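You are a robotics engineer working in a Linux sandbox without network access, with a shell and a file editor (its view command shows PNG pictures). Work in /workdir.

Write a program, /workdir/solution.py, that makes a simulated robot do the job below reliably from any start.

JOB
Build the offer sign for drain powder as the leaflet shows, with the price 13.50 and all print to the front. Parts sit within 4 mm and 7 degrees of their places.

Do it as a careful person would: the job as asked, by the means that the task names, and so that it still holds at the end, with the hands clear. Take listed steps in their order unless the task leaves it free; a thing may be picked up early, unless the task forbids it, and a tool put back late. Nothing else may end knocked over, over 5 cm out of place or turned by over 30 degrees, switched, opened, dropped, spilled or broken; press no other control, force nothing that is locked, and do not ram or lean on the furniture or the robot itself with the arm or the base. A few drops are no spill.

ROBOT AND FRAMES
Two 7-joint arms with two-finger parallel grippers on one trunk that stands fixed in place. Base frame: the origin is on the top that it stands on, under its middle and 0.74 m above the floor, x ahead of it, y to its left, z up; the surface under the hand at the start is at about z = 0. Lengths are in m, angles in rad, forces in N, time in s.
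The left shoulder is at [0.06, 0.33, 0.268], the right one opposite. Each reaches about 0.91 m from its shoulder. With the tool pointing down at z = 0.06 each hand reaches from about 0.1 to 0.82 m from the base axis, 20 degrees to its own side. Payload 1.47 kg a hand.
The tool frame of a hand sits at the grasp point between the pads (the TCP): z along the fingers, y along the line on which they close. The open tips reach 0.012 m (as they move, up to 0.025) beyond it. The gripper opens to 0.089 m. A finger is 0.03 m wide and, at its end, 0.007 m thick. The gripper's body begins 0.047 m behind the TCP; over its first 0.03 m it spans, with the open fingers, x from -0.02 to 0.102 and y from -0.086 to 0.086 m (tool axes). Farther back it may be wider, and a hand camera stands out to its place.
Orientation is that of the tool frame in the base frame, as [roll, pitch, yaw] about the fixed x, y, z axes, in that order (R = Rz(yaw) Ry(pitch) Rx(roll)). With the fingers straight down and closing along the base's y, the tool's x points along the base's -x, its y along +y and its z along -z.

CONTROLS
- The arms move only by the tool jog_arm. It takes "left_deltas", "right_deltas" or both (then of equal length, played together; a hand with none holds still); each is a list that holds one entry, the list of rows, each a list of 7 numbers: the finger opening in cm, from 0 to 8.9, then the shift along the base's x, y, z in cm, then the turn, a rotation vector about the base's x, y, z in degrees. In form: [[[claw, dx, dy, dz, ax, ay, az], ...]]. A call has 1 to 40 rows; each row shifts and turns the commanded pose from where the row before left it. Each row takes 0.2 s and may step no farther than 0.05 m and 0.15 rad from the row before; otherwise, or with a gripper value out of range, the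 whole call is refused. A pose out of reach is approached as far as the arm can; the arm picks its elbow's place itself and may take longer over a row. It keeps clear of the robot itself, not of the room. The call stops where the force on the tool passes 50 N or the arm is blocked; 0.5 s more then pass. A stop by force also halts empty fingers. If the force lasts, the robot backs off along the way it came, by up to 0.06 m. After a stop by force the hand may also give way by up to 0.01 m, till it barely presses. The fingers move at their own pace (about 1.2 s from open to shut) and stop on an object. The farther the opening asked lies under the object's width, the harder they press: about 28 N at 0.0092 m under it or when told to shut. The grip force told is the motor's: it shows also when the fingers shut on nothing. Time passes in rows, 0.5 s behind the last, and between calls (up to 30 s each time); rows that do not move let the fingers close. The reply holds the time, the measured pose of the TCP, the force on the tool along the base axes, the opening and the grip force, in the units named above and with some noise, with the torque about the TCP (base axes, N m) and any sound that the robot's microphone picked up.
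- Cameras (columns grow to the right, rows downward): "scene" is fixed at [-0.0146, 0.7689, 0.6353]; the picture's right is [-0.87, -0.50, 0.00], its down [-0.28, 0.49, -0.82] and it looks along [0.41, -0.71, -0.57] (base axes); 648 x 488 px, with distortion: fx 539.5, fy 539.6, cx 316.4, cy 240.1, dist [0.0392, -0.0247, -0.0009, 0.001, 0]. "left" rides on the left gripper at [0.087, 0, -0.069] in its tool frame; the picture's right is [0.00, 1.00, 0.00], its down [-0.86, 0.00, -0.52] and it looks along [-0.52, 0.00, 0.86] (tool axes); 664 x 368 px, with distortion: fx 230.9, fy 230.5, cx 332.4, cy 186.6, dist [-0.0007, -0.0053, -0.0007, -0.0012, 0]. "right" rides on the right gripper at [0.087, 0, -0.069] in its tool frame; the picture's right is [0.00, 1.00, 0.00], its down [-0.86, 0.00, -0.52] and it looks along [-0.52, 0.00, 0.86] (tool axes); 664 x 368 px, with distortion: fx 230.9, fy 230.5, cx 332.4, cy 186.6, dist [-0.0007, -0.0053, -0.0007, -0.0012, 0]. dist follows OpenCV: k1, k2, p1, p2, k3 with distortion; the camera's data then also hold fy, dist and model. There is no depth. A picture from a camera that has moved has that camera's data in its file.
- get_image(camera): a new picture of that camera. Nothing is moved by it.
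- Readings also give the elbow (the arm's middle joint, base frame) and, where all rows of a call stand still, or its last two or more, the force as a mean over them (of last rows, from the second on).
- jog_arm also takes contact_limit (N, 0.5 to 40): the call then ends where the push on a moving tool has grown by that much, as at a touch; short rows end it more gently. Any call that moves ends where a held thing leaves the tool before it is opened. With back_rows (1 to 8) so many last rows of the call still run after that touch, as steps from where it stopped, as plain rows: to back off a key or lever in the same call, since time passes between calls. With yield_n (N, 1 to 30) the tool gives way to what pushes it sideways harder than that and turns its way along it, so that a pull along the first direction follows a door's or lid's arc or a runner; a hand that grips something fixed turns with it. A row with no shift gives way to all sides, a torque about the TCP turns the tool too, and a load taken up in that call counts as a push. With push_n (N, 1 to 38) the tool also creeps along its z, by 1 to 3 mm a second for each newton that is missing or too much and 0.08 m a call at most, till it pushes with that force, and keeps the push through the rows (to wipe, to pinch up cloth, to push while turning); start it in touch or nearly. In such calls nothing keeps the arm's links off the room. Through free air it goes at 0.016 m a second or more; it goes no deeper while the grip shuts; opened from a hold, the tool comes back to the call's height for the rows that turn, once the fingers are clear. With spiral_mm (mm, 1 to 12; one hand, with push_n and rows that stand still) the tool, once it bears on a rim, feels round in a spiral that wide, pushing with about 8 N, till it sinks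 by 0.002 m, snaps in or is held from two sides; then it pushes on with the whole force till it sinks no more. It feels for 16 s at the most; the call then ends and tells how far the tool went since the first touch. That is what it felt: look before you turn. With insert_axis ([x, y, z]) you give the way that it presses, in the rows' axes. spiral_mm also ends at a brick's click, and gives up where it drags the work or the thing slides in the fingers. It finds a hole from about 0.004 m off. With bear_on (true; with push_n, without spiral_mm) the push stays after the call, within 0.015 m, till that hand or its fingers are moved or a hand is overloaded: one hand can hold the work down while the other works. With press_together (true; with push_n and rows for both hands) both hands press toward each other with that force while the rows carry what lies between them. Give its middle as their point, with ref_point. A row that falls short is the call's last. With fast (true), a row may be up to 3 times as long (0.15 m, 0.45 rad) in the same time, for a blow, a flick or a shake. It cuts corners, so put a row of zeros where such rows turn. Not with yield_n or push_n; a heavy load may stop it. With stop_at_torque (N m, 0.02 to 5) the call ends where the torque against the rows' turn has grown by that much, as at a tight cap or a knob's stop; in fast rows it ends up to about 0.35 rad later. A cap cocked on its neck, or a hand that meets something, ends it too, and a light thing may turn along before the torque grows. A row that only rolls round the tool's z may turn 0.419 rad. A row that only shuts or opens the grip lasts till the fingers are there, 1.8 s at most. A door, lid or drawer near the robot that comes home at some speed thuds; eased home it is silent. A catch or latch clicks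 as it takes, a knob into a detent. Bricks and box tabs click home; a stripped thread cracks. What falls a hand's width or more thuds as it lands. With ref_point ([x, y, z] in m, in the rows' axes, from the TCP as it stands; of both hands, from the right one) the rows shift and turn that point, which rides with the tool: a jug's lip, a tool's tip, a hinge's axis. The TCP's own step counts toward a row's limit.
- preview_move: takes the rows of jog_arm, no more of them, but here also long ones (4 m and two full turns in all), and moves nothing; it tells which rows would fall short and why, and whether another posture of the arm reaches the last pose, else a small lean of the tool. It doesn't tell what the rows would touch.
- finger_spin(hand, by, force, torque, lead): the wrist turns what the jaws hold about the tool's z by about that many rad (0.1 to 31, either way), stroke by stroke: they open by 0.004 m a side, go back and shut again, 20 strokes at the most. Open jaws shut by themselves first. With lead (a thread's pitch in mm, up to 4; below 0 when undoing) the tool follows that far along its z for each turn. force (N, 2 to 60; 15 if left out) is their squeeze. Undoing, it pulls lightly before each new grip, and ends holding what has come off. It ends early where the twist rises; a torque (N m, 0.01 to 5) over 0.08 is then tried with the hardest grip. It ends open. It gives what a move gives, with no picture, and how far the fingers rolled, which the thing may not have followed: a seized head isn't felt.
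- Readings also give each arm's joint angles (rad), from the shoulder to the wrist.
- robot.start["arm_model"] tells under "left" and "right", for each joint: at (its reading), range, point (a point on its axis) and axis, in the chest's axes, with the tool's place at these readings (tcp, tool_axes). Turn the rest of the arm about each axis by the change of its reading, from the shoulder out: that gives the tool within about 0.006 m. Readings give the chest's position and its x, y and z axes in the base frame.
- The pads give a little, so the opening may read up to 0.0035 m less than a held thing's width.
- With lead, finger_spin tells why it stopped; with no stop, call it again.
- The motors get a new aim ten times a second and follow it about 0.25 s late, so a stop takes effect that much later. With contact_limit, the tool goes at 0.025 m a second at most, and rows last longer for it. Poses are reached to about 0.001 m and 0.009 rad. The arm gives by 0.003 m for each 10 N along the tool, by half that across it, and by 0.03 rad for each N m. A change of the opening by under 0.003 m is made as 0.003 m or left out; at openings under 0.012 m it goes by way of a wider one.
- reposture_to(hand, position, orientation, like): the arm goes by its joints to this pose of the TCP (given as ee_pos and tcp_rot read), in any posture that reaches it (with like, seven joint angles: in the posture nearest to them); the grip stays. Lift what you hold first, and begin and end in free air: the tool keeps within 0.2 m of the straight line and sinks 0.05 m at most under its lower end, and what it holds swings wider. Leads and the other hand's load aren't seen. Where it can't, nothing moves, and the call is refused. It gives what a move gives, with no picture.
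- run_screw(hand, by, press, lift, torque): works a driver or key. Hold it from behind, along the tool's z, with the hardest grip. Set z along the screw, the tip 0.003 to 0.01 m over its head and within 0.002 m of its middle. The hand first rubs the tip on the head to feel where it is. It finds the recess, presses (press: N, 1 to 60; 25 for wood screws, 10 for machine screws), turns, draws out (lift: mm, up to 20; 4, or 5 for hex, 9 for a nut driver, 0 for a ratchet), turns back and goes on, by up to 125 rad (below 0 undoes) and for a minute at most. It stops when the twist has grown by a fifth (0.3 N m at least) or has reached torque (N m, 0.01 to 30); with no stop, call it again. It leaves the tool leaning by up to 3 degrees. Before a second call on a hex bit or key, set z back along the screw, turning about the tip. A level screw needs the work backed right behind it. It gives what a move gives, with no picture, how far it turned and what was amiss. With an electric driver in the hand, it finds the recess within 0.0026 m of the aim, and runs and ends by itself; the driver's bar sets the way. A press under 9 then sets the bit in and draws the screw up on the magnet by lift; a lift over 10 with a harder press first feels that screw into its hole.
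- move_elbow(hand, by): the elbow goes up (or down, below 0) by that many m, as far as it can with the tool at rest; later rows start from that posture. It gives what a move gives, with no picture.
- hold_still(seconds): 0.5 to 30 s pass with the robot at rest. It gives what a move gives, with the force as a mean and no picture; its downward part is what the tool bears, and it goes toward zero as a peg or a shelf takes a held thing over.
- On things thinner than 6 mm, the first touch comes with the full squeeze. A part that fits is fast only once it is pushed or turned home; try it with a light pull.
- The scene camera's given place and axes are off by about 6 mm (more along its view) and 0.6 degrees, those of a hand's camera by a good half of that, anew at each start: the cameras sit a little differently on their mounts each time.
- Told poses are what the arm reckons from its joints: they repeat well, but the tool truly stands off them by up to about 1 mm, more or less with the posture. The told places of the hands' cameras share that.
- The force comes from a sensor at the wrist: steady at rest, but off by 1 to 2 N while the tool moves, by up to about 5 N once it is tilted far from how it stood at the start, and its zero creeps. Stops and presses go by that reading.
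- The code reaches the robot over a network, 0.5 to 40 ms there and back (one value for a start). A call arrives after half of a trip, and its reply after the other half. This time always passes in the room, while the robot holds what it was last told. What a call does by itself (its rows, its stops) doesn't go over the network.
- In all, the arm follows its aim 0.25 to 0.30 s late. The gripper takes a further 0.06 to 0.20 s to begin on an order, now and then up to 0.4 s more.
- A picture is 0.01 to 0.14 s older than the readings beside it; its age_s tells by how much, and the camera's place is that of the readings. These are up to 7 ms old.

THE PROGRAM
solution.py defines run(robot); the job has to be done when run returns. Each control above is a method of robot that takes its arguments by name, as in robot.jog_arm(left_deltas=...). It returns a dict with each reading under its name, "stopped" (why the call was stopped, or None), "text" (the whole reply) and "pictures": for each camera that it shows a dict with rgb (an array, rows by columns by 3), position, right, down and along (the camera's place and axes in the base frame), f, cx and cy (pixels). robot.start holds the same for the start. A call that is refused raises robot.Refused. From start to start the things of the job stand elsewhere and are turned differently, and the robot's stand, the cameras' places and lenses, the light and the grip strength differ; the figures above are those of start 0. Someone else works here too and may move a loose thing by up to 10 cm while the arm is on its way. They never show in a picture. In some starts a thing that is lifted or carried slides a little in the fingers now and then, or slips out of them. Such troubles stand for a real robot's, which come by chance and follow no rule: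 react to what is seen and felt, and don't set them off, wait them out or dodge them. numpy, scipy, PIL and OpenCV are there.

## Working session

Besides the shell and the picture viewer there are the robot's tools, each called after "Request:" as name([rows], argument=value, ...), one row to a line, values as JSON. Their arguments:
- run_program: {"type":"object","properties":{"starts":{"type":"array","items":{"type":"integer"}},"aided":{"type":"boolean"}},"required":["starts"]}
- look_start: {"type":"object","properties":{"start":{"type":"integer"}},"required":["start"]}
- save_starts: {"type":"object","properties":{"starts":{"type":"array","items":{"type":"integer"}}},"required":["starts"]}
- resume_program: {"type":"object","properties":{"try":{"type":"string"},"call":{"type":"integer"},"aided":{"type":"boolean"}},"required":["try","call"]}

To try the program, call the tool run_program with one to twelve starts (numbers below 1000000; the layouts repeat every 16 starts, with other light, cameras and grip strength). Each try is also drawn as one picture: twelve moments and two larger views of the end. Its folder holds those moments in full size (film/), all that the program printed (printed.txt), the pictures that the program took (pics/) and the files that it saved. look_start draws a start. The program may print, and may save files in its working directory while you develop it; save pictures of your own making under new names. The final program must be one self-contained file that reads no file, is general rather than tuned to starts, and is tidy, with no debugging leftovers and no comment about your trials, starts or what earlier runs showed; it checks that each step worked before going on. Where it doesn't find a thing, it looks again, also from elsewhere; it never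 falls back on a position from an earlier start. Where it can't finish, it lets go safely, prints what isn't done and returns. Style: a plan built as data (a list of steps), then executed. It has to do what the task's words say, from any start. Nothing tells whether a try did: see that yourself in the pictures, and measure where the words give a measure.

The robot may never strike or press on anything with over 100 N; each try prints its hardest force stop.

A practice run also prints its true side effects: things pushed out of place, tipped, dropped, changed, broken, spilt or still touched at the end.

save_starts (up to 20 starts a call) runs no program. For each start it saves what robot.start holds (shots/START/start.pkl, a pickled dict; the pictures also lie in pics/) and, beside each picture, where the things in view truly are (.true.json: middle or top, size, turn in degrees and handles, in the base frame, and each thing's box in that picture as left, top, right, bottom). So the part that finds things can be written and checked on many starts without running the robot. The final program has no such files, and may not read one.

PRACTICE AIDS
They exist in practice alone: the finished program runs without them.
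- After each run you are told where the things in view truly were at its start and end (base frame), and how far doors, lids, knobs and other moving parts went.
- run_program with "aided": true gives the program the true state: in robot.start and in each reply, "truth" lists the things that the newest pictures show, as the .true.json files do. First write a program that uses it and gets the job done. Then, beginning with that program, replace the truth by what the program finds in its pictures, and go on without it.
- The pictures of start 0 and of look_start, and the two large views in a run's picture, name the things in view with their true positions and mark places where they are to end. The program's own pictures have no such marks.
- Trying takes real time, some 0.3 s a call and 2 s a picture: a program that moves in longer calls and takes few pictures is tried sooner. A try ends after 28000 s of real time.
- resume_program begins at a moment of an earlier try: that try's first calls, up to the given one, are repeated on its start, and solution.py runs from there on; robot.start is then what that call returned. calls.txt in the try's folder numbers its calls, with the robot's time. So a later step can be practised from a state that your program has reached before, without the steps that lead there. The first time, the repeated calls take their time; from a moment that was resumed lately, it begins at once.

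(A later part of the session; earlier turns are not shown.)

```bash
cd /workdir; ls; ls dev runs; cat dev/build.sh; cat dev/p1_model.py dev/p2_arm.py
```

```text
a.png
b.png
data
dev
m0.png
m1.png
pics
runs
shots
solution.py
start0
tab.py
dev:
build.sh
debug.py
h1.py
h2.py
h3.py
heads.txt
k1.py
k2.py
k3.py
k4.py
kin0.py
l1.py
ld.py
lib0.py
m_base.npy
m_lbase.npy
mont.py
off.py
p1_model.py
p2_arm.py
p3_vision.py
p4_job.py
sum.sh
t1.py
t2.py
t3.py
t4.py
v1.py
v2.py
v3.py
v4.py
v5.py
vis0.py

runs:
002_start1
003_start4
004_start4
005_start12
006_start1
007_start9
008_start9
009_start0
009_start1
009_start2
009_start3
009_start4
009_start5
009_start6
009_start7
010_start10
010_start11
010_start12
010_start13
010_start14
010_start15
010_start8
010_start9
011_start0
011_start13
011_start5
012_start0
013_start1
013_start2
013_start3
013_start4
013_start5
013_start6
013_start7
013_start8
014_start1
014_start10
014_start11
014_start13
014_start14
014_start2
014_start3
014_start4
014_start6
014_start7
014_start8
014_start9
015_start3
016_start1
016_start11
017_start0
018_start0
019_start1
019_start11
020_start11
020_start14
020_start15
020_start2
020_start29
020_start4
020_start6
020_start8
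021_start0
#!/bin/bash
cd /workdir
cat dev/p1_model.py dev/p2_arm.py dev/p3_vision.py dev/p4_job.py > solution.py
if [ "$1" = dbg ]; then cat dev/debug.py >> solution.py; fi
python3 -c "import ast;ast.parse(open('solution.py').read())" && wc -l solution.py
"""Builds the offer sign for drain powder, priced 13.50, in the order of the leaflet.

Things are found with the hand cameras by fitting box models to colours and edges. A thing's
frame has its origin under its middle, x to the right as its print is read, y to its back and
z up. Poses are 4 x 4 matrices, lengths are in m and angles in rad unless a name says degrees.
"""
import heapq
import itertools
from typing import NamedTuple

import cv2
import numpy as np
from scipy.optimize import linear_sum_assignment
from scipy.spatial.transform import Rotation


class Trouble(Exception):
    """A step did not work out."""


class NoWay(Trouble):
    """An arm does not reach a pose; it stands in free air."""


# ---------------------------------------------------------------- geometry

def frame(position=(0, 0, 0), turn=(0, 0, 0)):
    pose = np.eye(4)
    pose[:3, :3] = cv2.Rodrigues(np.array(turn, float))[0]
    pose[:3, 3] = position
    return pose


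def apply(pose, points):
    return np.asarray(points) @ pose[:3, :3].T + pose[:3, 3]


def inverse(pose):
    return np.linalg.inv(pose)


def raised(pose, height):
    return frame((0, 0, height)) @ pose


def at_height(pose, height):
    return raised(pose, height - pose[2, 3])


def heading(pose):
    return np.arctan2(pose[1, 0], pose[0, 0])


def levelled(pose):
    """The pose set upright on the table."""
    return frame((*pose[:2, 3], 0), (0, 0, heading(pose)))


def turn_between(start, goal):
    """The rotation vector, in base axes, that takes one pose's axes to the other's."""
    return Rotation.from_matrix(goal[:3, :3] @ start[:3, :3].T).as_rotvec()


def twist(pose):
    """A pose as six numbers: its shift and its rotation vector."""
    return np.r_[pose[:3, 3], turn_between(np.eye(4), pose)]


DOWN = np.diag([-1.0, 1.0, -1.0, 1.0])
HALF_TURN = frame(turn=(0, 0, np.pi))


def hand_down(x, y, z, yaw):
    """Fingers down, with the hand's camera looking along the heading yaw."""
    return frame((x, y, z), (0, 0, yaw)) @ DOWN


class Box(NamedTuple):
    x: float
    y: float
    width: float
    depth: float
    bottom: float
    top: float
    colour: str = "dark"

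    def block(self, pose):
        """The box in the room, as the pose of its middle and its half sizes."""
        middle = frame((self.x, self.y, (self.bottom + self.top) / 2))
        return pose @ middle, np.array([self.width, self.depth, self.top - self.bottom]) / 2


def beam(start, end, half_width):
    """A square block from one point to another."""
    start, end = np.asarray(start, float), np.asarray(end, float)
    along = end - start
    turn = Rotation.align_vectors([along], [[0, 0, 1]])[0].as_rotvec()
    half = np.array([half_width, half_width, np.linalg.norm(along) / 2])
    return frame((start + end) / 2, turn), half


def edge_points(blocks, spacing=0.008):
    """Points along all edges of blocks."""
    points = []
    for pose, half in blocks:
        for axis in range(3):
            along = np.linspace(-1, 1, int(2 * half[axis] / spacing) + 2)
            sides = np.repeat([(-1.0, -1.0), (-1, 1), (1, -1), (1, 1)], len(along), axis=0)
            points.append(apply(pose, np.insert(sides, axis, np.tile(along, 4), axis=1) * half))
    return np.vstack(points)


def in_blocks(points, blocks):
    """Points in the axes of every block, and the blocks' half sizes, by axis, block and point."""
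    poses, halves = (np.array(each, np.float32) for each in zip(*blocks))
    turns = poses[:, :3, :3].transpose(2, 0, 1)
    local = turns @ np.float32(points).T - (turns * poses[:, :3, 3]).sum(axis=2, keepdims=True)
    return local, halves.T[..., None]


def distances(points, blocks):
    """How far each point is from the nearest block; below 0 inside one."""
    local, halves = in_blocks(points, blocks)
    outside = np.abs(local) - halves
    return (np.linalg.norm(np.maximum(outside, 0), axis=0) + np.minimum(outside.max(axis=0), 0)).min(axis=0)


def gap_between(blocks, others, spacing=0.008):
    return min(distances(edge_points(blocks, spacing), others).min(),
               distances(edge_points(others, spacing), blocks).min())


def hidden(eye, points, blocks):
    """Which points have a block between them and the eye."""
    local, halves = in_blocks(np.vstack([eye, points]), blocks)
    start, ray = local[..., :1], local[..., 1:] - local[..., :1]
    ray[ray == 0] = 1e-9
    low, high = (1e-4 - halves - start) / ray, (halves - 1e-4 - start) / ray
    enter, leave = np.minimum(low, high).max(axis=0), np.maximum(low, high).min(axis=0)
    return ((enter < leave) & (leave > 0) & (enter < 1)).any(axis=0)


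# ---------------------------------------------------------------- the kit

class Body:
    """A rigid thing of boxes, with slots in their tops. It may ride on a parent."""

    def __init__(self, name, boxes, slots=(), parent=None, place=None):
        self.name, self.boxes, self.slots = name, boxes, slots
        self.parent, self.place = parent, place
        self.edges = self._edges()

    def _edges(self):
        """Rows of: start, end and the normals of the two faces that meet there."""
        rows = []
        axes = np.eye(3)
        for box in [*self.boxes, *self.slots]:
            pose, half = box.block(np.eye(4))
            for along, (a, b) in enumerate([(1, 2), (0, 2), (0, 1)]):
                for side_a, side_b in itertools.product((-1, 1), repeat=2):
                    normals = [side_a * axes[a], side_b * axes[b]]
                    middle = pose[:3, 3] + (normals[0] + normals[1]) * half
                    if box in self.slots:
                        if along == 2 or side_b < 0:
                            continue
                        normals = [axes[2], axes[2]]
                    reach = axes[along] * half
                    rows.append([middle - reach, middle + reach, *normals])
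        return np.array(rows)

    @property
    def located(self):
        return self.place is not None and (not isinstance(self.parent, Body) or self.parent.located)

    @property
    def pose(self):
        return self.place if self.parent is None else self.parent.pose @ self.place

    @property
    def root(self):
        return self.parent.root if isinstance(self.parent, Body) else self

    @property
    def size(self):
        return np.array([self.boxes[0].width, self.boxes[0].depth, self.boxes[0].top])

    def put(self, pose, parent=None):
        self.parent = parent
        self.place = pose if parent is None else inverse(parent.pose) @ pose

    def rides_on(self, other):
        return self is other or (isinstance(self.parent, Body) and self.parent.rides_on(other))

    def blocks(self, pose=None):
        pose = self.pose if pose is None else pose
        return [box.block(pose) for box in self.boxes]


def slab(width, depth, height, colour="dark"):
    return [Box(0, 0, width, depth, 0, height, colour)]


TILE_SLOTS = (-0.0627, -0.024, 0.024, 0.0627)
TILE_ROW, CARD_ROW = -0.0093, 0.0098
RACK = [(x * 0.054, -0.035) for x in (-1.5, -0.5, 0.5, 1.5)] + [(x * 0.054, 0.035) for x in (-1, 0, 1)]


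def make_kit():
    """All bodies by name, with the parts in their holders and nothing located yet."""
    base = Body("base",
                [Box(0, 0, 0.1587, 0.1088, 0.005, 0.0125), Box(0, 0.012, 0.032, 0.024, 0.0145, 0.042, "red"),
                 Box(0, -0.04, 0.11, 0.012, 0.0145, 0.0245, "red")],
                [Box(0, 0.012, 0.0206, 0.0127, 0.014, 0.042), Box(0, -0.04, 0.1005, 0.0036, 0.014, 0.0245)])
    head = Body("head", slab(0.172, 0.034, 0.04, "red"),
                [Box(0, CARD_ROW, 0.1604, 0.0036, 0.024, 0.04)]
                + [Box(x, TILE_ROW, 0.0345, 0.0055, 0.026, 0.04) for x in TILE_SLOTS])
    cards = Body("card holder", slab(0.245, 0.1, 0.022))
    figures = Body("figure holder", slab(0.215, 0.1, 0.018))
    stand = Body("post holder", slab(0.06, 0.06, 0.03))
    parts = [Body("post", slab(0.02, 0.012, 0.12, "metal"), (), stand, frame((0, 0, 0.006))),
             Body("offer card", slab(0.16, 0.003, 0.125, "yellow"), (), cards, frame((0.03, 0.035, 0.004)))]
    parts += [Body(f"product card {k}", slab(0.1, 0.003, 0.052, "printed"), (), cards, frame((x, -0.035, 0.01)))
              for k, x in enumerate((-0.06, 0.06))]
    parts += [Body(f"tile {k}", slab(0.034, 0.005, 0.066, "white"), (), figures, frame((x, y, 0.005)))
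              for k, (x, y) in enumerate(RACK)]
    return {body.name: body for body in [base, head, cards, figures, stand, *parts]}


# ---------------------------------------------------------------- the arms

OPEN = 0.089
TRUNK = [Box(-0.018, 0, 0.186, 0.06, 0.075, 0.115).block(np.eye(4)),
         Box(0, 0, 0.086, 0.086, 0, 0.075).block(np.eye(4)),
         beam((0.005, 0, 0.11), (-0.14, 0, 0.63), 0.018)]
TRUNK_POINTS = edge_points(TRUNK, 0.03)
SWING_RADIUS = 0.38
SWIVELS = np.array([0, 0.4, -0.4, 0.8, -0.8])


def finger_reach(opening):
    """How far the tips lie beyond the TCP."""
    return 0.025 - 0.013 * (opening / OPEN) ** 2.5


def hand_blocks(pose, opening):
    """Gripper body, camera and fingers."""
    boxes = [Box(-0.01, 0, 0.1, 0.11, -0.16, -0.075), Box(0.072, 0, 0.064, 0.04, -0.11, -0.047)]
    tip, side = finger_reach(opening), opening / 2
    for offset, thickness, start, end in [(0.0055, 0.011, tip - 0.06, tip), (0.0175, 0.025, -0.08, tip - 0.041),
                                          (0.025, 0.034, -0.08, tip - 0.062)]:
        boxes += [Box(0, sign * (side + offset), 0.032, thickness, start, end) for sign in (-1, 1)]
    return [box.block(pose) for box in boxes]


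class Arm:
    """One arm: its readings, its kinematics and its moves."""

    def __init__(self, rig, side):
        self.rig, self.side = rig, side
        model = rig.state["arm_model"][side]
        chest = np.array(rig.state["chest position"])
        self.rest, self.limits = np.array(model["at"]), np.array(model["range"])
        self.points, self.axes = np.array(model["point"]) + chest, np.array(model["axis"])
        self.axes /= np.linalg.norm(self.axes, axis=1, keepdims=True)
        tool_turn = Rotation.from_matrix(np.transpose(model["tool_axes"])).as_rotvec()
        self.tool = frame(np.array(model["tcp"]) + chest, tool_turn)
        self.sign = np.sign(self.points[0, 1])
        self.aim = self.pose
        self.claw = OPEN
        self.mount, self.calibrated = np.eye(4), False
        self.parking = hand_down(-0.42, self.sign * 0.46, 0.38, -self.sign * 0.3)
        self.parked = [self.column(), *self.link_blocks(self.solve(self.parking, self.seeds(self.parking))[0][0])]

    @property
    def other(self):
        return next(arm for arm in self.rig.arms.values() if arm is not self)

    def reading(self, name):
        return np.array(self.rig.state[f"{self.side}_{name}"])

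    @property
    def pose(self):
        return frame(self.reading("ee_pos"), Rotation.from_euler("xyz", self.reading("tcp_rot")).as_rotvec())

    @property
    def joints(self):
        return self.reading("joint angles")

    @property
    def width(self):
        return float(self.reading("gripper_width"))

    def chain(self, postures):
        """Tool poses, joint points and joint axes for rows of joint angles."""
        count = len(postures)
        turns = Rotation.from_rotvec((self.axes * (postures - self.rest)[..., None]).reshape(-1, 3))
        turns = turns.as_matrix().reshape(count, 7, 3, 3)
        carry = np.tile(np.eye(4), (count, 1, 1))
        points, axes = np.zeros((2, count, 7, 3))
        for joint in range(7):
            points[:, joint] = carry[:, :3, :3] @ self.points[joint] + carry[:, :3, 3]
            axes[:, joint] = carry[:, :3, :3] @ self.axes[joint]
            carry[:, :3, :3] = carry[:, :3, :3] @ turns[:, joint]
            carry[:, :3, 3] = points[:, joint] - carry[:, :3, :3] @ self.points[joint]
        return carry @ self.tool, points, axes

    def seeds(self, goal):
        """Rough postures that face a pose, one for each swivel of the elbow."""
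        x, y = goal[:2, 3] - self.points[0, :2]
        bearing = np.arctan2(y, x) * np.sign(self.axes[0, 2])
        return np.array([[bearing, -0.3, swivel, 2.2, 0, 1.2, 0] for swivel in SWIVELS])

    def solve(self, goal, seeds):
        """Postures for a pose, each keeping its seed's third joint, and which of them reach it."""
        postures = np.array(seeds, float)
        for _ in range(40):
            tools, points, axes = self.chain(postures)
            turn = Rotation.from_matrix(goal[:3, :3] @ tools[:, :3, :3].transpose(0, 2, 1)).as_rotvec()
            error = np.hstack([goal[:3, 3] - tools[:, :3, 3], 0.3 * turn])
            slope = np.concatenate([np.cross(axes, tools[:, None, :3, 3] - points), 0.3 * axes], axis=2)
            slope[:, 2] = 0
            damped = slope.transpose(0, 2, 1) @ slope + 2e-4 * np.eye(6)
            step = (slope @ np.linalg.solve(damped, error[..., None]))[..., 0]
            postures += step / np.maximum(1, np.abs(step).max(axis=1, keepdims=True) / 0.5)
            postures[:, :6] = np.clip(postures[:, :6], *self.limits[:6].T)
        postures[:, 6] = (postures[:, 6] + np.pi) % (2 * np.pi) - np.pi
        return postures, np.linalg.norm(error, axis=1) < 0.001

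    def column(self):
        shoulder = self.points[0]
        return beam(shoulder * [1, 1, 0], shoulder + [0, 0, 0.06], 0.052)

    def link_blocks(self, posture=None):
        """Upper arm, forearm and wrist."""
        points = self.chain(np.array([self.joints if posture is None else posture]))[1][0]
        return [beam(points[a], points[b], 0.045) for a, b in [(1, 3), (3, 4), (4, 6)]]

    def blocks(self):
        """The whole arm as it stands."""
        return [self.column(), *self.link_blocks(), *hand_blocks(self.pose, self.width)]

    def strain(self, posture, hand, obstacles):
        """How awkward a posture is: swivelled, near joint limits, or near the robot or things."""
        margin = np.minimum(posture - self.limits[:, 0], self.limits[:, 1] - posture)
        if margin.min() < 0.05:
            return np.inf
        upper, fore, wrist = self.link_blocks(posture)
        own = min(distances(hand, [self.column(), upper, *TRUNK, *self.other.parked]).min(),
                  distances(edge_points([wrist], 0.04), [self.column(), *TRUNK]).min(),
                  distances(TRUNK_POINTS, [upper, fore]).min())
        room = distances(obstacles, [upper, fore, wrist]).min()
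        if own < 0 or room < 0.02:
            return np.inf
        return (0.5 * abs(posture[2]) + 6 * np.maximum(0.3 - margin, 0).sum()
                + 40 * max(0.04 - own, 0) + 20 * max(0.08 - room, 0))

    def postures_for(self, goals, obstacles=()):
        """The least strained postures for a row of poses near each other, and their worst strain."""
        seeds = self.seeds(goals[0])
        obstacles = edge_points([*self.other.parked, *obstacles], 0.03)
        strains, path = np.zeros(len(seeds)), []
        for goal in goals:
            postures, reached = self.solve(goal, seeds)
            if path:
                reached &= np.abs(postures - seeds).max(axis=1) < 1.5
            strains[~reached] = np.inf
            hand = edge_points(hand_blocks(goal, 0.04), 0.03)
            for k in np.flatnonzero(np.isfinite(strains)):
                strains[k] = max(strains[k], self.strain(postures[k], hand, obstacles))
            path.append(postures)
            seeds = postures
        best = strains.argmin()
        return [postures[best] for postures in path], strains[best]

    def rows_to(self, goal, step=0.03, turn_step=0.12):
        shift, turn = goal[:3, 3] - self.aim[:3, 3], turn_between(self.aim, goal)
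        if np.linalg.norm(turn) < 0.001:
            turn = np.zeros(3)
        count = int(max(np.linalg.norm(shift) / step, np.linalg.norm(turn) / turn_step)) + 1
        return [[self.claw * 100, *(shift * 100 / count), *(np.degrees(turn) / count)]] * count

    def jog(self, rows, **options):
        """Runs rows and keeps track of the commanded pose. Returns why it stopped, if it did."""
        stopped = None
        for first in range(0, len(rows), 40):
            batch = [[float(value) for value in row] for row in rows[first:first + 40]]
            stopped = self.rig.call("jog_arm", **{f"{self.side}_deltas": [batch]}, **options)["stopped"]
            for row in np.array(batch):
                self.aim[:3, :3] = frame(turn=np.radians(row[4:]))[:3, :3] @ self.aim[:3, :3]
                self.aim[:3, 3] += row[1:4] / 100
            if stopped:
                break
        if stopped or not self.is_at(self.aim, 0.002, 0.015):
            self.aim = self.pose
        return stopped

    def is_at(self, goal, distance, angle):
        return (np.linalg.norm(goal[:3, 3] - self.pose[:3, 3]) < distance
                and np.linalg.norm(turn_between(self.pose, goal)) < angle)

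    def can_move(self, goal):
        reply = self.rig.robot.preview_move(**{f"{self.side}_deltas": [self.rows_to(goal)[:40]]})
        return "short" not in reply["text"]

    def move(self, goal, **options):
        """A straight move that has to arrive."""
        for _ in range(2):
            stopped = self.jog(self.rows_to(goal) + [[self.claw * 100] + [0] * 6], **options)
            if stopped:
                raise Trouble(f"the {self.side} hand was stopped: {stopped}")
            if self.is_at(goal, 0.002, 0.015):
                return
        raise Trouble(f"the {self.side} hand fell short")

    def set_claw(self, opening):
        self.claw = opening
        self.jog([[opening * 100] + [0] * 6])

    def swing(self, goal, posture):
        """A move by the joints through free air."""
        try:
            reply = self.rig.call("reposture_to", hand=self.side, position=goal[:3, 3].tolist(),
                                  orientation=Rotation.from_matrix(goal[:3, :3]).as_euler("xyz").tolist(),
                                  like=posture.tolist())
        except self.rig.robot.Refused as refusal:
            raise NoWay(f"the {self.side} arm finds no way: {refusal}") from None
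        arrived = not reply["stopped"] and self.is_at(goal, 0.003, 0.02)
        self.aim = goal.copy() if arrived else self.pose
        if not arrived:
            raise Trouble(f"the {self.side} arm did not arrive: {reply['stopped']}")

    def rise(self, height):
        """Goes straight up; where the arm can't, it does the rest by its joints."""
        goal = raised(self.aim, height - self.aim[2, 3])
        if height - self.aim[2, 3] > 0.003:
            stopped = self.jog(self.rows_to(goal))
            if stopped:
                raise Trouble(f"the {self.side} hand was stopped: {stopped}")
            if self.pose[2, 3] < height - 0.03:
                self.swing(goal, self.joints)

    def travel(self, goal, height):
        """Goes up to a height, across, and down to a pose in free air."""
        goals = [goal] if goal[2, 3] > height - 0.003 else [goal, at_height(goal, height)]
        postures, strain = self.postures_for(goals)
        if not np.isfinite(strain):
            raise NoWay(f"the {self.side} arm does not reach there")
        self.rise(height)
        start, change = self.joints, postures[-1] - self.joints
        stages = int(abs(change[0] + change[2]) / 0.9) + 1
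        for stage in range(1, stages):
            posture = start + change * stage / stages
            pose, shoulder = self.chain(posture[None])[0][0], self.points[0, :2]
            pose[:2, 3] = shoulder + SWING_RADIUS * (pose[:2, 3] - shoulder) / np.linalg.norm(pose[:2, 3] - shoulder)
            pose[2, 3] = max(pose[2, 3], height + 0.05)
            self.swing(pose, self.solve(pose, [posture])[0][0])
        for pose, posture in zip(goals[::-1], postures[::-1]):
            self.swing(pose, posture)
        self.jog([[self.claw * 100] + [0] * 6])


class Rig:
    """The robot with its newest readings."""

    def __init__(self, robot):
        self.robot, self.state = robot, dict(robot.start)
        self.arms = {side: Arm(self, side) for side in ("right", "left")}

    def call(self, control, **arguments):
        reply = getattr(self.robot, control)(**arguments)
        self.state.update(reply)
        return reply
```

```bash
cd /workdir; cat dev/p3_vision.py
```

```text
# ---------------------------------------------------------------- pictures

def ramp(values, low, high):
    return np.clip((values - low) / (high - low), 0, 1)


def lookup(image, pixels):
    """An image's values between its pixels, for any array of (column, row)."""
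    flat = pixels.reshape(-1, 2).astype(np.float32)
    count = len(flat)
    flat = np.vstack([flat, np.zeros((-count % 1000 or 1000, 2), np.float32)]).reshape(-1, 1000, 2)
    values = cv2.remap(image, flat, None, cv2.INTER_LINEAR, borderMode=cv2.BORDER_REPLICATE)
    return values.reshape(-1, *image.shape[2:])[:count].reshape(pixels.shape[:-1] + image.shape[2:])


class Shot:
    """A picture of a hand's camera, in colours relative to the table's, and the robot at that time."""

    def __init__(self, picture, arm):
        self.lens, self.arm = picture, arm
        axes = np.transpose([picture[name] for name in ("right", "down", "along")])
        self.told = frame(picture["position"], Rotation.from_matrix(axes).as_rotvec())
        self.drift = np.eye(4)
        self.tools = {each: each.pose for each in arm.rig.arms.values()}
        self.robot = [block for each in self.tools for block in each.blocks()
                      if distances(self.told[None, :3, 3], [block])[0] > 0.01] + TRUNK
        self.image = cv2.GaussianBlur(picture["rgb"].astype(np.float32), (0, 0), 0.6)
        self.image /= self._table_colour()

    def _table_colour(self):
        spots = np.mgrid[0:0.55:0.01, -0.6:0.6:0.01, 0:1].reshape(3, -1).T
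        pixels, seen = self.sight(spots)
        weights = np.linalg.norm(spots[seen] - self.camera[:3, 3], axis=1) ** -2.0
        colours = lookup(self.image, pixels[seen]) + 1
        plain = colours.max(axis=1) < 1.5 * colours.min(axis=1)
        order = np.flatnonzero(plain)[colours[plain].sum(axis=1).argsort()]
        share = np.cumsum(weights[order]) / weights[order].sum()
        return np.median(colours[order[(share > 0.5) & (share < 0.8)]], axis=0)

    @property
    def camera(self):
        return self.told @ self.arm.mount @ self.drift

    def pose_of(self, thing):
        """Where a body or a hand was when the picture was taken."""
        if isinstance(thing, Arm):
            return self.tools[thing]
        return thing.place if thing.parent is None else self.pose_of(thing.parent) @ thing.place

    def project(self, points):
        """Pixels and depths of points."""
        local = apply(inverse(self.camera), points)
        depth = local[..., 2]
        x, y = (np.clip(local[..., k] / np.maximum(depth, 1e-3), -2.5, 2.5) for k in (0, 1))
        k1, k2, p1, p2, k3 = self.lens.get("dist", np.zeros(5))
        r2 = x * x + y * y
        radial = 1 + r2 * (k1 + r2 * (k2 + r2 * k3))
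        bent_x = x * radial + 2 * p1 * x * y + p2 * (r2 + 2 * x * x)
        bent_y = y * radial + p1 * (r2 + 2 * y * y) + 2 * p2 * x * y
        pixels = np.stack([self.lens["f"] * bent_x + self.lens["cx"],
                           self.lens.get("fy", self.lens["f"]) * bent_y + self.lens["cy"]], axis=-1)
        return pixels, np.where(r2 < 4.5, depth, -1.0)

    def sight(self, points, bodies=()):
        """Pixels of points, and which of them the picture shows past the robot and these bodies."""
        pixels, depth = self.project(points)
        rows, columns = self.image.shape[:2]
        seen = (depth > 0.02) & (pixels > 4).all(axis=1) & (pixels < (columns - 5, rows - 24)).all(axis=1)
        blocks = self.robot + [block for body in bodies for block in body.blocks(self.pose_of(body))]
        seen[seen] = ~hidden(self.camera[:3, 3], points[seen], blocks)
        return pixels, seen


class Trace(NamedTuple):
    """Points on a body's edges, and where a picture shows those edges."""
    shot: Shot
    body: Body
    points: np.ndarray
    normals: np.ndarray
    found: np.ndarray
    lengths: np.ndarray
    strengths: np.ndarray

    def errors(self):
        pixels = self.shot.project(apply(self.shot.pose_of(self.body), self.points))[0]
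        return ((pixels - self.found) * self.normals).sum(axis=1)


def trace(shot, body, bodies, reach):
    """Searches across a body's edges, so many pixels far, for steps in the picture."""
    pose = shot.pose_of(body)
    start, end, *faces = body.edges.transpose(1, 0, 2)
    view = apply(inverse(pose), shot.camera[:3, 3]) - (start + end) / 2
    distance = np.linalg.norm(view, axis=1)
    least, most = np.sort([(view * face).sum(axis=1) / distance for face in faces], axis=0)
    clear = ((most > 0.03) & (least < 0.03)) | ((least > 0.25) & (reach < 2))
    length = np.linalg.norm(end - start, axis=1)
    pixel = distance / shot.lens["f"]
    counts = np.where(clear & (length > 4 * pixel), np.maximum((length / pixel - 4) // 3, 1), 0).astype(int)
    edge = np.repeat(np.arange(len(counts)), counts)
    rank = np.arange(len(edge)) - np.repeat(np.cumsum(counts) - counts, counts) - (counts[edge] - 1) / 2
    stride = (3 * pixel / length)[edge, None] * (end - start)[edge]
    points = (start + end)[edge] / 2 + rank[:, None] * stride

    pixels, seen = shot.sight(apply(pose, points), bodies)
    points, pixels = points[seen], pixels[seen]
    along = shot.project(apply(pose, points + stride[seen]))[0] - pixels
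    lengths = np.linalg.norm(along, axis=1) + 1e-9
    along /= lengths[:, None]
    normals = along[:, ::-1] * (1, -1)
    offsets = np.arange(-reach - 0.75, reach + 0.8, 0.25)
    probes = (pixels[:, None, None] + offsets[:, None, None] * normals[:, None, None]
              + np.array([-1, 0, 1])[:, None] * along[:, None, None])
    profiles = lookup(shot.image, probes).mean(axis=2)
    steps, offsets = np.linalg.norm(profiles[:, 4:] - profiles[:, :-4], axis=2), offsets[3:-3]
    before, here, after = steps[:, :-2], steps[:, 1:-1], steps[:, 2:]
    peaks = np.where((here > before) & (here >= after), here * np.exp(-(offsets / reach) ** 2), 0)
    best = np.arange(len(points)), peaks.argmax(axis=1)
    bend = np.minimum(before[best] - 2 * here[best] + after[best], -1e-6)
    shifts = offsets[best[1]] + np.clip(0.125 * (before[best] - after[best]) / bend, -0.25, 0.25)
    strengths = np.where(peaks[best] > 0, ramp(here[best], 0.025, 0.13), 0)
    return Trace(shot, body, points, normals, pixels + shifts[:, None] * normals, lengths, strengths)


class Unknown:
    """A pose that a fit may change: owner.name, by about these amounts along and about its own axes."""

    def __init__(self, owner, name, millimetres, degrees, anchor=None):
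        self.owner, self.name = owner, name
        self.spread = np.r_[np.ones(3) * millimetres / 1000, np.ones(3) * np.radians(degrees)] + 1e-6
        self.anchor = self.value if anchor is None else anchor

    @property
    def value(self):
        return getattr(self.owner, self.name)

    def axes(self, shot, body):
        """Its frame in the room and the way it shifts the body in the shot; None if it doesn't."""
        if isinstance(self.owner, Body):
            return (shot.pose_of(self.owner), 1) if body.rides_on(self.owner) else None
        return (shot.camera, -1) if self.owner in (shot, shot.arm) else None


def fit(shots, traced, unknowns, bodies, reaches):
    """Changes the unknowns till the traced bodies' edges lie on the steps in the pictures."""
    stiffness = np.concatenate([unknown.spread for unknown in unknowns]) ** -2.0
    for reach in reaches:
        traces = [trace(shot, body, bodies, reach) for shot in shots for body in traced]
        for _ in range(3):
            strays = np.concatenate([twist(inverse(each.anchor) @ each.value) for each in unknowns])
            matrix, pull = np.diag(stiffness), -stiffness * strays
            for each in traces:
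                shot, errors = each.shot, each.errors()
                weights = (each.strengths ** 2 * np.minimum(each.lengths / 3, 1) / 0.6
                           / (1 + (errors / max(0.35, reach / 4)) ** 2))
                points = apply(shot.pose_of(each.body), each.points)
                local = apply(inverse(shot.camera), points)
                inward = -(each.normals * local[:, :2]).sum(axis=1) / local[:, 2]
                gradient = (np.c_[each.normals, inward] * shot.lens["f"] / local[:, 2:]) @ shot.camera[:3, :3].T
                slopes = np.zeros((len(points), len(stiffness)))
                for k, unknown in enumerate(unknowns):
                    if found := unknown.axes(shot, each.body):
                        pose, sign = found
                        moments = np.cross(points - pose[:3, 3], gradient)
                        slopes[:, 6 * k:6 * k + 6] = sign * np.c_[gradient @ pose[:3, :3], moments @ pose[:3, :3]]
                matrix += slopes.T @ (weights[:, None] * slopes)
                pull -= slopes.T @ (weights * errors)
            for unknown, step in zip(unknowns, np.linalg.solve(matrix, pull).reshape(-1, 6)):
                setattr(unknown.owner, unknown.name, unknown.value @ frame(step[:3], step[3:]))


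def outline_match(shots, body, bodies):
    """The share of a body's outline that the pictures bear out, and its length in view, in pixels."""
    traces = [trace(shot, body, bodies, 2) for shot in shots]
    in_view = sum(each.lengths.sum() for each in traces)
    matched = sum(each.lengths @ ((np.abs(each.errors()) < 1) * ramp(each.strengths, 0, 0.3)) for each in traces)
    return matched / max(in_view, 1), in_view


def surface_colours(shot, body, bodies):
    """Colours at spots on a body's faces, the area of each in pixels, and its box's colour."""
    spots, areas, names = [], [], []
    grid = np.mgrid[-0.75:0.76:0.25, -0.75:0.76:0.25].reshape(2, -1).T
    for box in body.boxes:
        pose, half = box.block(shot.pose_of(body))
        view = apply(inverse(pose), shot.camera[:3, 3])
        for axis in range(3):
            face = np.insert(grid, axis, np.sign(view[axis]), axis=1) * half
            height = max(abs(view[axis]) - half[axis], 0)
            area = 4 * np.delete(half, axis).prod() / len(grid) * shot.lens["f"] ** 2
            spots.append(apply(pose, face))
            areas.append(area * height / np.linalg.norm(view - face, axis=1) ** 3)
            names += [box.colour] * len(grid)
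    pixels, seen = shot.sight(np.vstack(spots), bodies)
    return lookup(shot.image, pixels[seen]), np.concatenate(areas)[seen], np.array(names)[seen]


def likeness(colours, name):
    """From 0 to 1, how well colours go by a name."""
    light = colours.mean(axis=-1)
    red, green, blue = np.moveaxis(np.log(colours + 0.02), -1, 0)
    warm, sunny = red - green, green - blue
    plain = ramp(np.abs(warm), 0.5, 0.25) * ramp(np.abs(sunny), 0.5, 0.25)
    if name == "red":
        return ramp(warm, 0.3, 0.6) * ramp(sunny - warm, 0, -0.3)
    if name == "yellow":
        return ramp(np.maximum(warm, sunny), 0.25, 0.5)
    if name == "printed":
        return ramp(np.abs(warm + 0.03), 0.06, 0.14)
    if name == "dark":
        return plain * ramp(light, 0.7, 0.55)
    if name == "table":
        return plain * ramp(light, 0.55, 0.72) * ramp(light, 1.27, 1.15)
    return plain * ramp(light, 0.45, 0.62)


def colour_match(shots, body, bodies):
    """How well the pictures show a body's colours where it is thought to be; a half if it is unseen."""
    colours, areas, names = map(np.concatenate, zip(*[surface_colours(shot, body, bodies) for shot in shots]))
    matches = []
    for name in {box.colour for box in body.boxes}:
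        weights = np.minimum(areas[names == name], 10)
        matches.append((weights @ likeness(colours[names == name], name) + 2.5) / (weights.sum() + 5))
    return min(matches)


CELL = 0.004
FIELD = np.moveaxis(np.mgrid[-0.1:0.7:CELL, -0.76:0.76:CELL], 0, -1)


def plan_view(shots, height, colour, bodies):
    """Maps of a level plane: how well each cell is seen, and that times a colour, bare table and sharp steps."""
    spots = np.insert(FIELD.reshape(-1, 2), 2, height, axis=1)
    maps = np.zeros((4, len(spots)), np.float32)
    for shot in shots:
        pixels, seen = shot.sight(spots, bodies)
        view = shot.camera[:3, 3] - spots[seen]
        weights = (view[:, 2] / np.linalg.norm(view, axis=1)) ** 3
        colours = lookup(shot.image, pixels)
        green = np.log(colours[:, 1] + 0.05).reshape(FIELD.shape[:2])
        steps = ramp(np.hypot(*np.gradient(green)).ravel()[seen], 0.07, 0.25)
        maps[:, seen] += weights * [np.ones(len(view)), likeness(colours[seen], colour),
                                    likeness(colours[seen], "table"), steps]
    taken = [TRUNK[1]] + [body.blocks()[0] for body in bodies if body.parent is None]
    maps[:, distances(spots * (1, 1, 0) + (0, 0, 0.01), taken) < 0.012] = 0
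    return maps.reshape(-1, *FIELD.shape[:2])


def candidates(shots, body, bodies, count):
    """The poses, up to a half turn, where the table shows the most of a patch like the body's foot."""
    foot = body.boxes[0]
    weight, coloured, bare, steps = plan_view(shots, foot.top, foot.colour, bodies)
    yaws = np.radians(np.arange(0, 180, 5))
    span = int(np.hypot(foot.width, foot.depth) / 2 / CELL) + 6
    dx, dy = np.mgrid[-span:span + 1, -span:span + 1] * CELL
    scores = np.ones((len(yaws), *weight.shape), np.float32)
    for score, yaw in zip(scores, yaws):
        outside = np.maximum(np.abs(dx * np.cos(yaw) + dy * np.sin(yaw)) - foot.width / 2,
                             np.abs(dy * np.cos(yaw) - dx * np.sin(yaw)) - foot.depth / 2)
        for region, wanted, power in [(outside < 0, 0.3 * coloured + 0.7 * (weight - bare), 3),
                                      ((outside > 0) & (outside < 0.014), bare, 1),
                                      (np.abs(outside) < 0.7 * CELL, steps, 1)]:
            kernel = np.float32(region / region.sum())
            score *= (cv2.filter2D(wanted, -1, kernel) / (cv2.filter2D(weight, -1, kernel) + 0.04)) ** power
    poses, least = [], max(0.02, 0.3 * scores.max())
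    for _ in range(count):
        turn, row, column = np.unravel_index(scores.argmax(), scores.shape)
        if scores[turn, row, column] > least:
            poses.append(frame((*FIELD[row, column], 0), (0, 0, yaws[turn])))
        scores[:, np.linalg.norm(FIELD - FIELD[row, column], axis=2) < 0.02] = 0
    return poses


def bridge_contrast(shots, head, bodies):
    """How much lighter the middle of the head's front row is than that of its slotted back row."""
    spots = np.array([(x, y, head.boxes[0].top) for y in (TILE_ROW, CARD_ROW) for x in (-0.003, 0, 0.003)])
    contrast = 0.0
    for shot in shots:
        pixels, seen = shot.sight(apply(shot.pose_of(head), spots), bodies)
        if seen.all():
            front, back = lookup(shot.image, pixels)[:, 0].reshape(2, 3).mean(axis=1)
            contrast += np.log((front + 0.02) / (back + 0.02))
    return contrast


GLYPHS = """
    ..####.. ...##... .#####.. .#####.. .######. ######## ..####..
    .##..##. ..###... .#...##. .#...##. .##..... ......## .##..##.
    .##..##. ...##... .....##. .....##. .##..... .....##. .##..##.
    ##....## ...##... .....##. .....##. .#####.. .....##. .##..##.
    ##....## ...##... ....##.. ..####.. .....##. ....##.. ..####..
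    ##....## ...##... ....##.. .....##. ......## ....##.. .##..##.
    ##....## ...##... ...##... ......## ......## ...##... ##....##
    .##..##. ...##... ..##.... ......## ......## ...##... ##....##
    .##..##. ...##... .##..... .#...##. .#...##. ..##.... .##..##.
    ..####.. ..####.. .######. .#####.. .#####.. ..##.... ..####..
"""
FIGURES = "0123578"


def standardised(patch):
    """A patch of print without its shading from top to bottom, scaled to unit length."""
    rows = np.arange(len(patch))
    patch = patch - np.polyval(np.polyfit(rows, patch.mean(axis=1), 1), rows)[:, None]
    return np.float32(patch / (np.linalg.norm(patch) + 1e-9))


def figure_scores(shot, tile, bodies):
    """How like each of the figures a tile's front is; None if the picture doesn't show it well."""
    pose = shot.pose_of(tile)
    z, x = np.mgrid[0.0635:0.018:-0.001, -0.0135:0.014:0.001]
    pixels, seen = shot.sight(apply(pose, np.c_[x.ravel(), np.full(x.size, -0.0026), z.ravel()]), bodies)
    pixels = pixels.reshape(*x.shape, 2)
    if seen.mean() < 0.9 or cv2.contourArea(np.float32(pixels[[0, 0, -1, -1], [0, -1, -1, 0]])) < 120:
        return None
    ink = -np.log(lookup(shot.image, pixels)[..., 1] + 0.05)
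    cells = np.array([[[mark == "#" for mark in row] for row in line.split()] for line in GLYPHS.split("\n")[1:-1]])
    scores = []
    for glyph in np.float32(cells.transpose(1, 0, 2)):
        shape = standardised(cv2.GaussianBlur(cv2.resize(glyph, (22, 40)), (0, 0), 1.5))
        scores.append(max((standardised(ink[row:row + 40, column:column + 22]) * shape).sum()
                          for row in range(7) for column in range(7)))
    return np.array(scores)


# ---------------------------------------------------------------- the table

WIDE, NARROW = (12, 8, 5, 3, 2), (3, 2, 1.5, 1.5)
FOUND = 0.45


def on_table(body, millimetres=10, degrees=6):
    return Unknown(body, "place", (millimetres, millimetres, 0), (0, 0, degrees))


def near_table(body):
    """Leaves room for the error of the arm that carries the camera."""
    return Unknown(body, "place", (3, 3, 0.7), (0.12, 0.12, 2), levelled(body.place))


def drifts(shots):
    """How far each camera may be from its told place: less once its mount is measured."""
    unknowns = []
    for shot in shots:
        shot.drift = np.eye(4)
        unknowns.append(Unknown(shot, "drift", *((0.4, 0.04) if shot.arm.calibrated else (4, 0.4))))
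    return unknowns


class Scene:
    """What is known of the things on the table."""

    def __init__(self):
        self.kit = make_kit()
        self.wobbly = []

    @property
    def bodies(self):
        return [body for body in self.kit.values() if body.located]

    def load_of(self, body):
        """The body and all that rides on it."""
        return [each for each in self.kit.values() if each.rides_on(body)]

    def rating(self, shots, body):
        """From 0 to 1, how well the pictures bear out a body with its load."""
        bodies = self.bodies
        outline, in_view = outline_match(shots, body, bodies)
        parts = [colour_match(shots, part, bodies) * (0.5 + 0.5 * outline_match(shots, part, bodies)[0])
                 for part in self.load_of(body) if part is not body]
        return (outline * ramp(in_view, 20, 60) * colour_match(shots, body, bodies)
                * (0.4 + 0.6 * np.mean(parts or [1])))

    def search(self, shots, body):
        """Seeks a body that stands on the table. Returns its rating; a poor one leaves it unlocated."""
        body.put(None)
        foot = body.boxes[0]
        turns = 4 if foot.width == foot.depth else 2
        best, best_pose = 0.0, None
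        for pose in candidates(shots, body, self.bodies, 6):
            for turn in range(turns):
                body.put(pose @ frame(turn=(0, 0, 2 * np.pi * turn / turns)))
                fit(shots, [body], [on_table(body), *drifts(shots)], self.bodies, WIDE + NARROW[2:])
                rating = self.rating(shots, body)
                if body.name == "head":
                    rating *= 1 if bridge_contrast(shots, body, self.bodies) >= 0 else 0.5
                if rating > best:
                    best, best_pose = rating, body.pose
            if best > 0.65:
                break
        body.put(best_pose if best >= FOUND else None)
        drifts(shots)
        return best

    def calibrate(self, shots, reaches=WIDE + NARROW):
        """Measures how the cameras sit on their hands, from several views of the located things."""
        standing = [body for body in self.bodies if body.parent is None]
        arms = list(dict.fromkeys(shot.arm for shot in shots))
        for arm in arms:
            arm.calibrated = True
        mounts = [Unknown(arm, "mount", (3, 3, 6), 0.4, np.eye(4)) for arm in arms]
        fit(shots, standing, [*mounts, *drifts(shots), *map(on_table, standing)], self.bodies, reaches)

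    def follow(self, shot, root):
        """Fits a thing that stands on the table to a new picture. Returns whether it is about where it was."""
        bodies, load = self.bodies, self.load_of(root)
        loose = [body for body in self.wobbly if body in load]
        before = [(body, body.place) for body in (root, *loose)]
        fit([shot], [root, *loose], [near_table(root)], bodies, (5, 3, 2))
        unknowns = [near_table(root)] + [Unknown(body, "place", 0.4, (0.6, 0.6, 1.5)) for body in loose]
        fit([shot], [root, *loose], unknowns, bodies, NARROW)
        matches, lengths = np.transpose([outline_match([shot], body, bodies) for body in (root, *loose)])
        if lengths.sum() > 60 and matches @ lengths > 0.6 * lengths.sum() and colour_match([shot], root, bodies) > 0.45:
            return True
        for body, place in before:
            body.place = place
        return False

    def rename(self, body, name):
        self.kit[name] = self.kit.pop(body.name)
        body.name = name

    def read_figures(self, shot):
        """Names the tiles after their print. Returns whether that was clear."""
        tiles = self.load_of(self.kit["figure holder"])[1:]
        scores = [figure_scores(shot, tile, self.bodies) for tile in tiles]
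        if any(each is None for each in scores):
            return False
        rows, columns = linear_sum_assignment(scores, maximize=True)
        if np.array(scores)[rows, columns].min() < 0.45:
            return False
        for row, column in zip(rows, columns):
            self.rename(tiles[row], f"figure {FIGURES[column]}")
        return True

    def read_cards(self, shots):
        """Names the brown card for drain powder and the blue one for floor cleaner. Returns whether that was clear."""
        cards = [body for body in self.bodies if body.boxes[0].colour == "printed"]
        warmth = []
        for card in cards:
            colours, areas, _ = map(np.concatenate, zip(*[surface_colours(shot, card, self.bodies) for shot in shots]))
            warmth.append(areas @ np.log((colours[:, 0] + 0.02) / (colours[:, 2] + 0.02)) / (areas.sum() + 20))
        if np.ptp(warmth) < 0.25:
            return False
        for k, name in zip(np.argsort(warmth), ("floor cleaner card", "drain powder card")):
            self.rename(cards[k], name)
        return True
```

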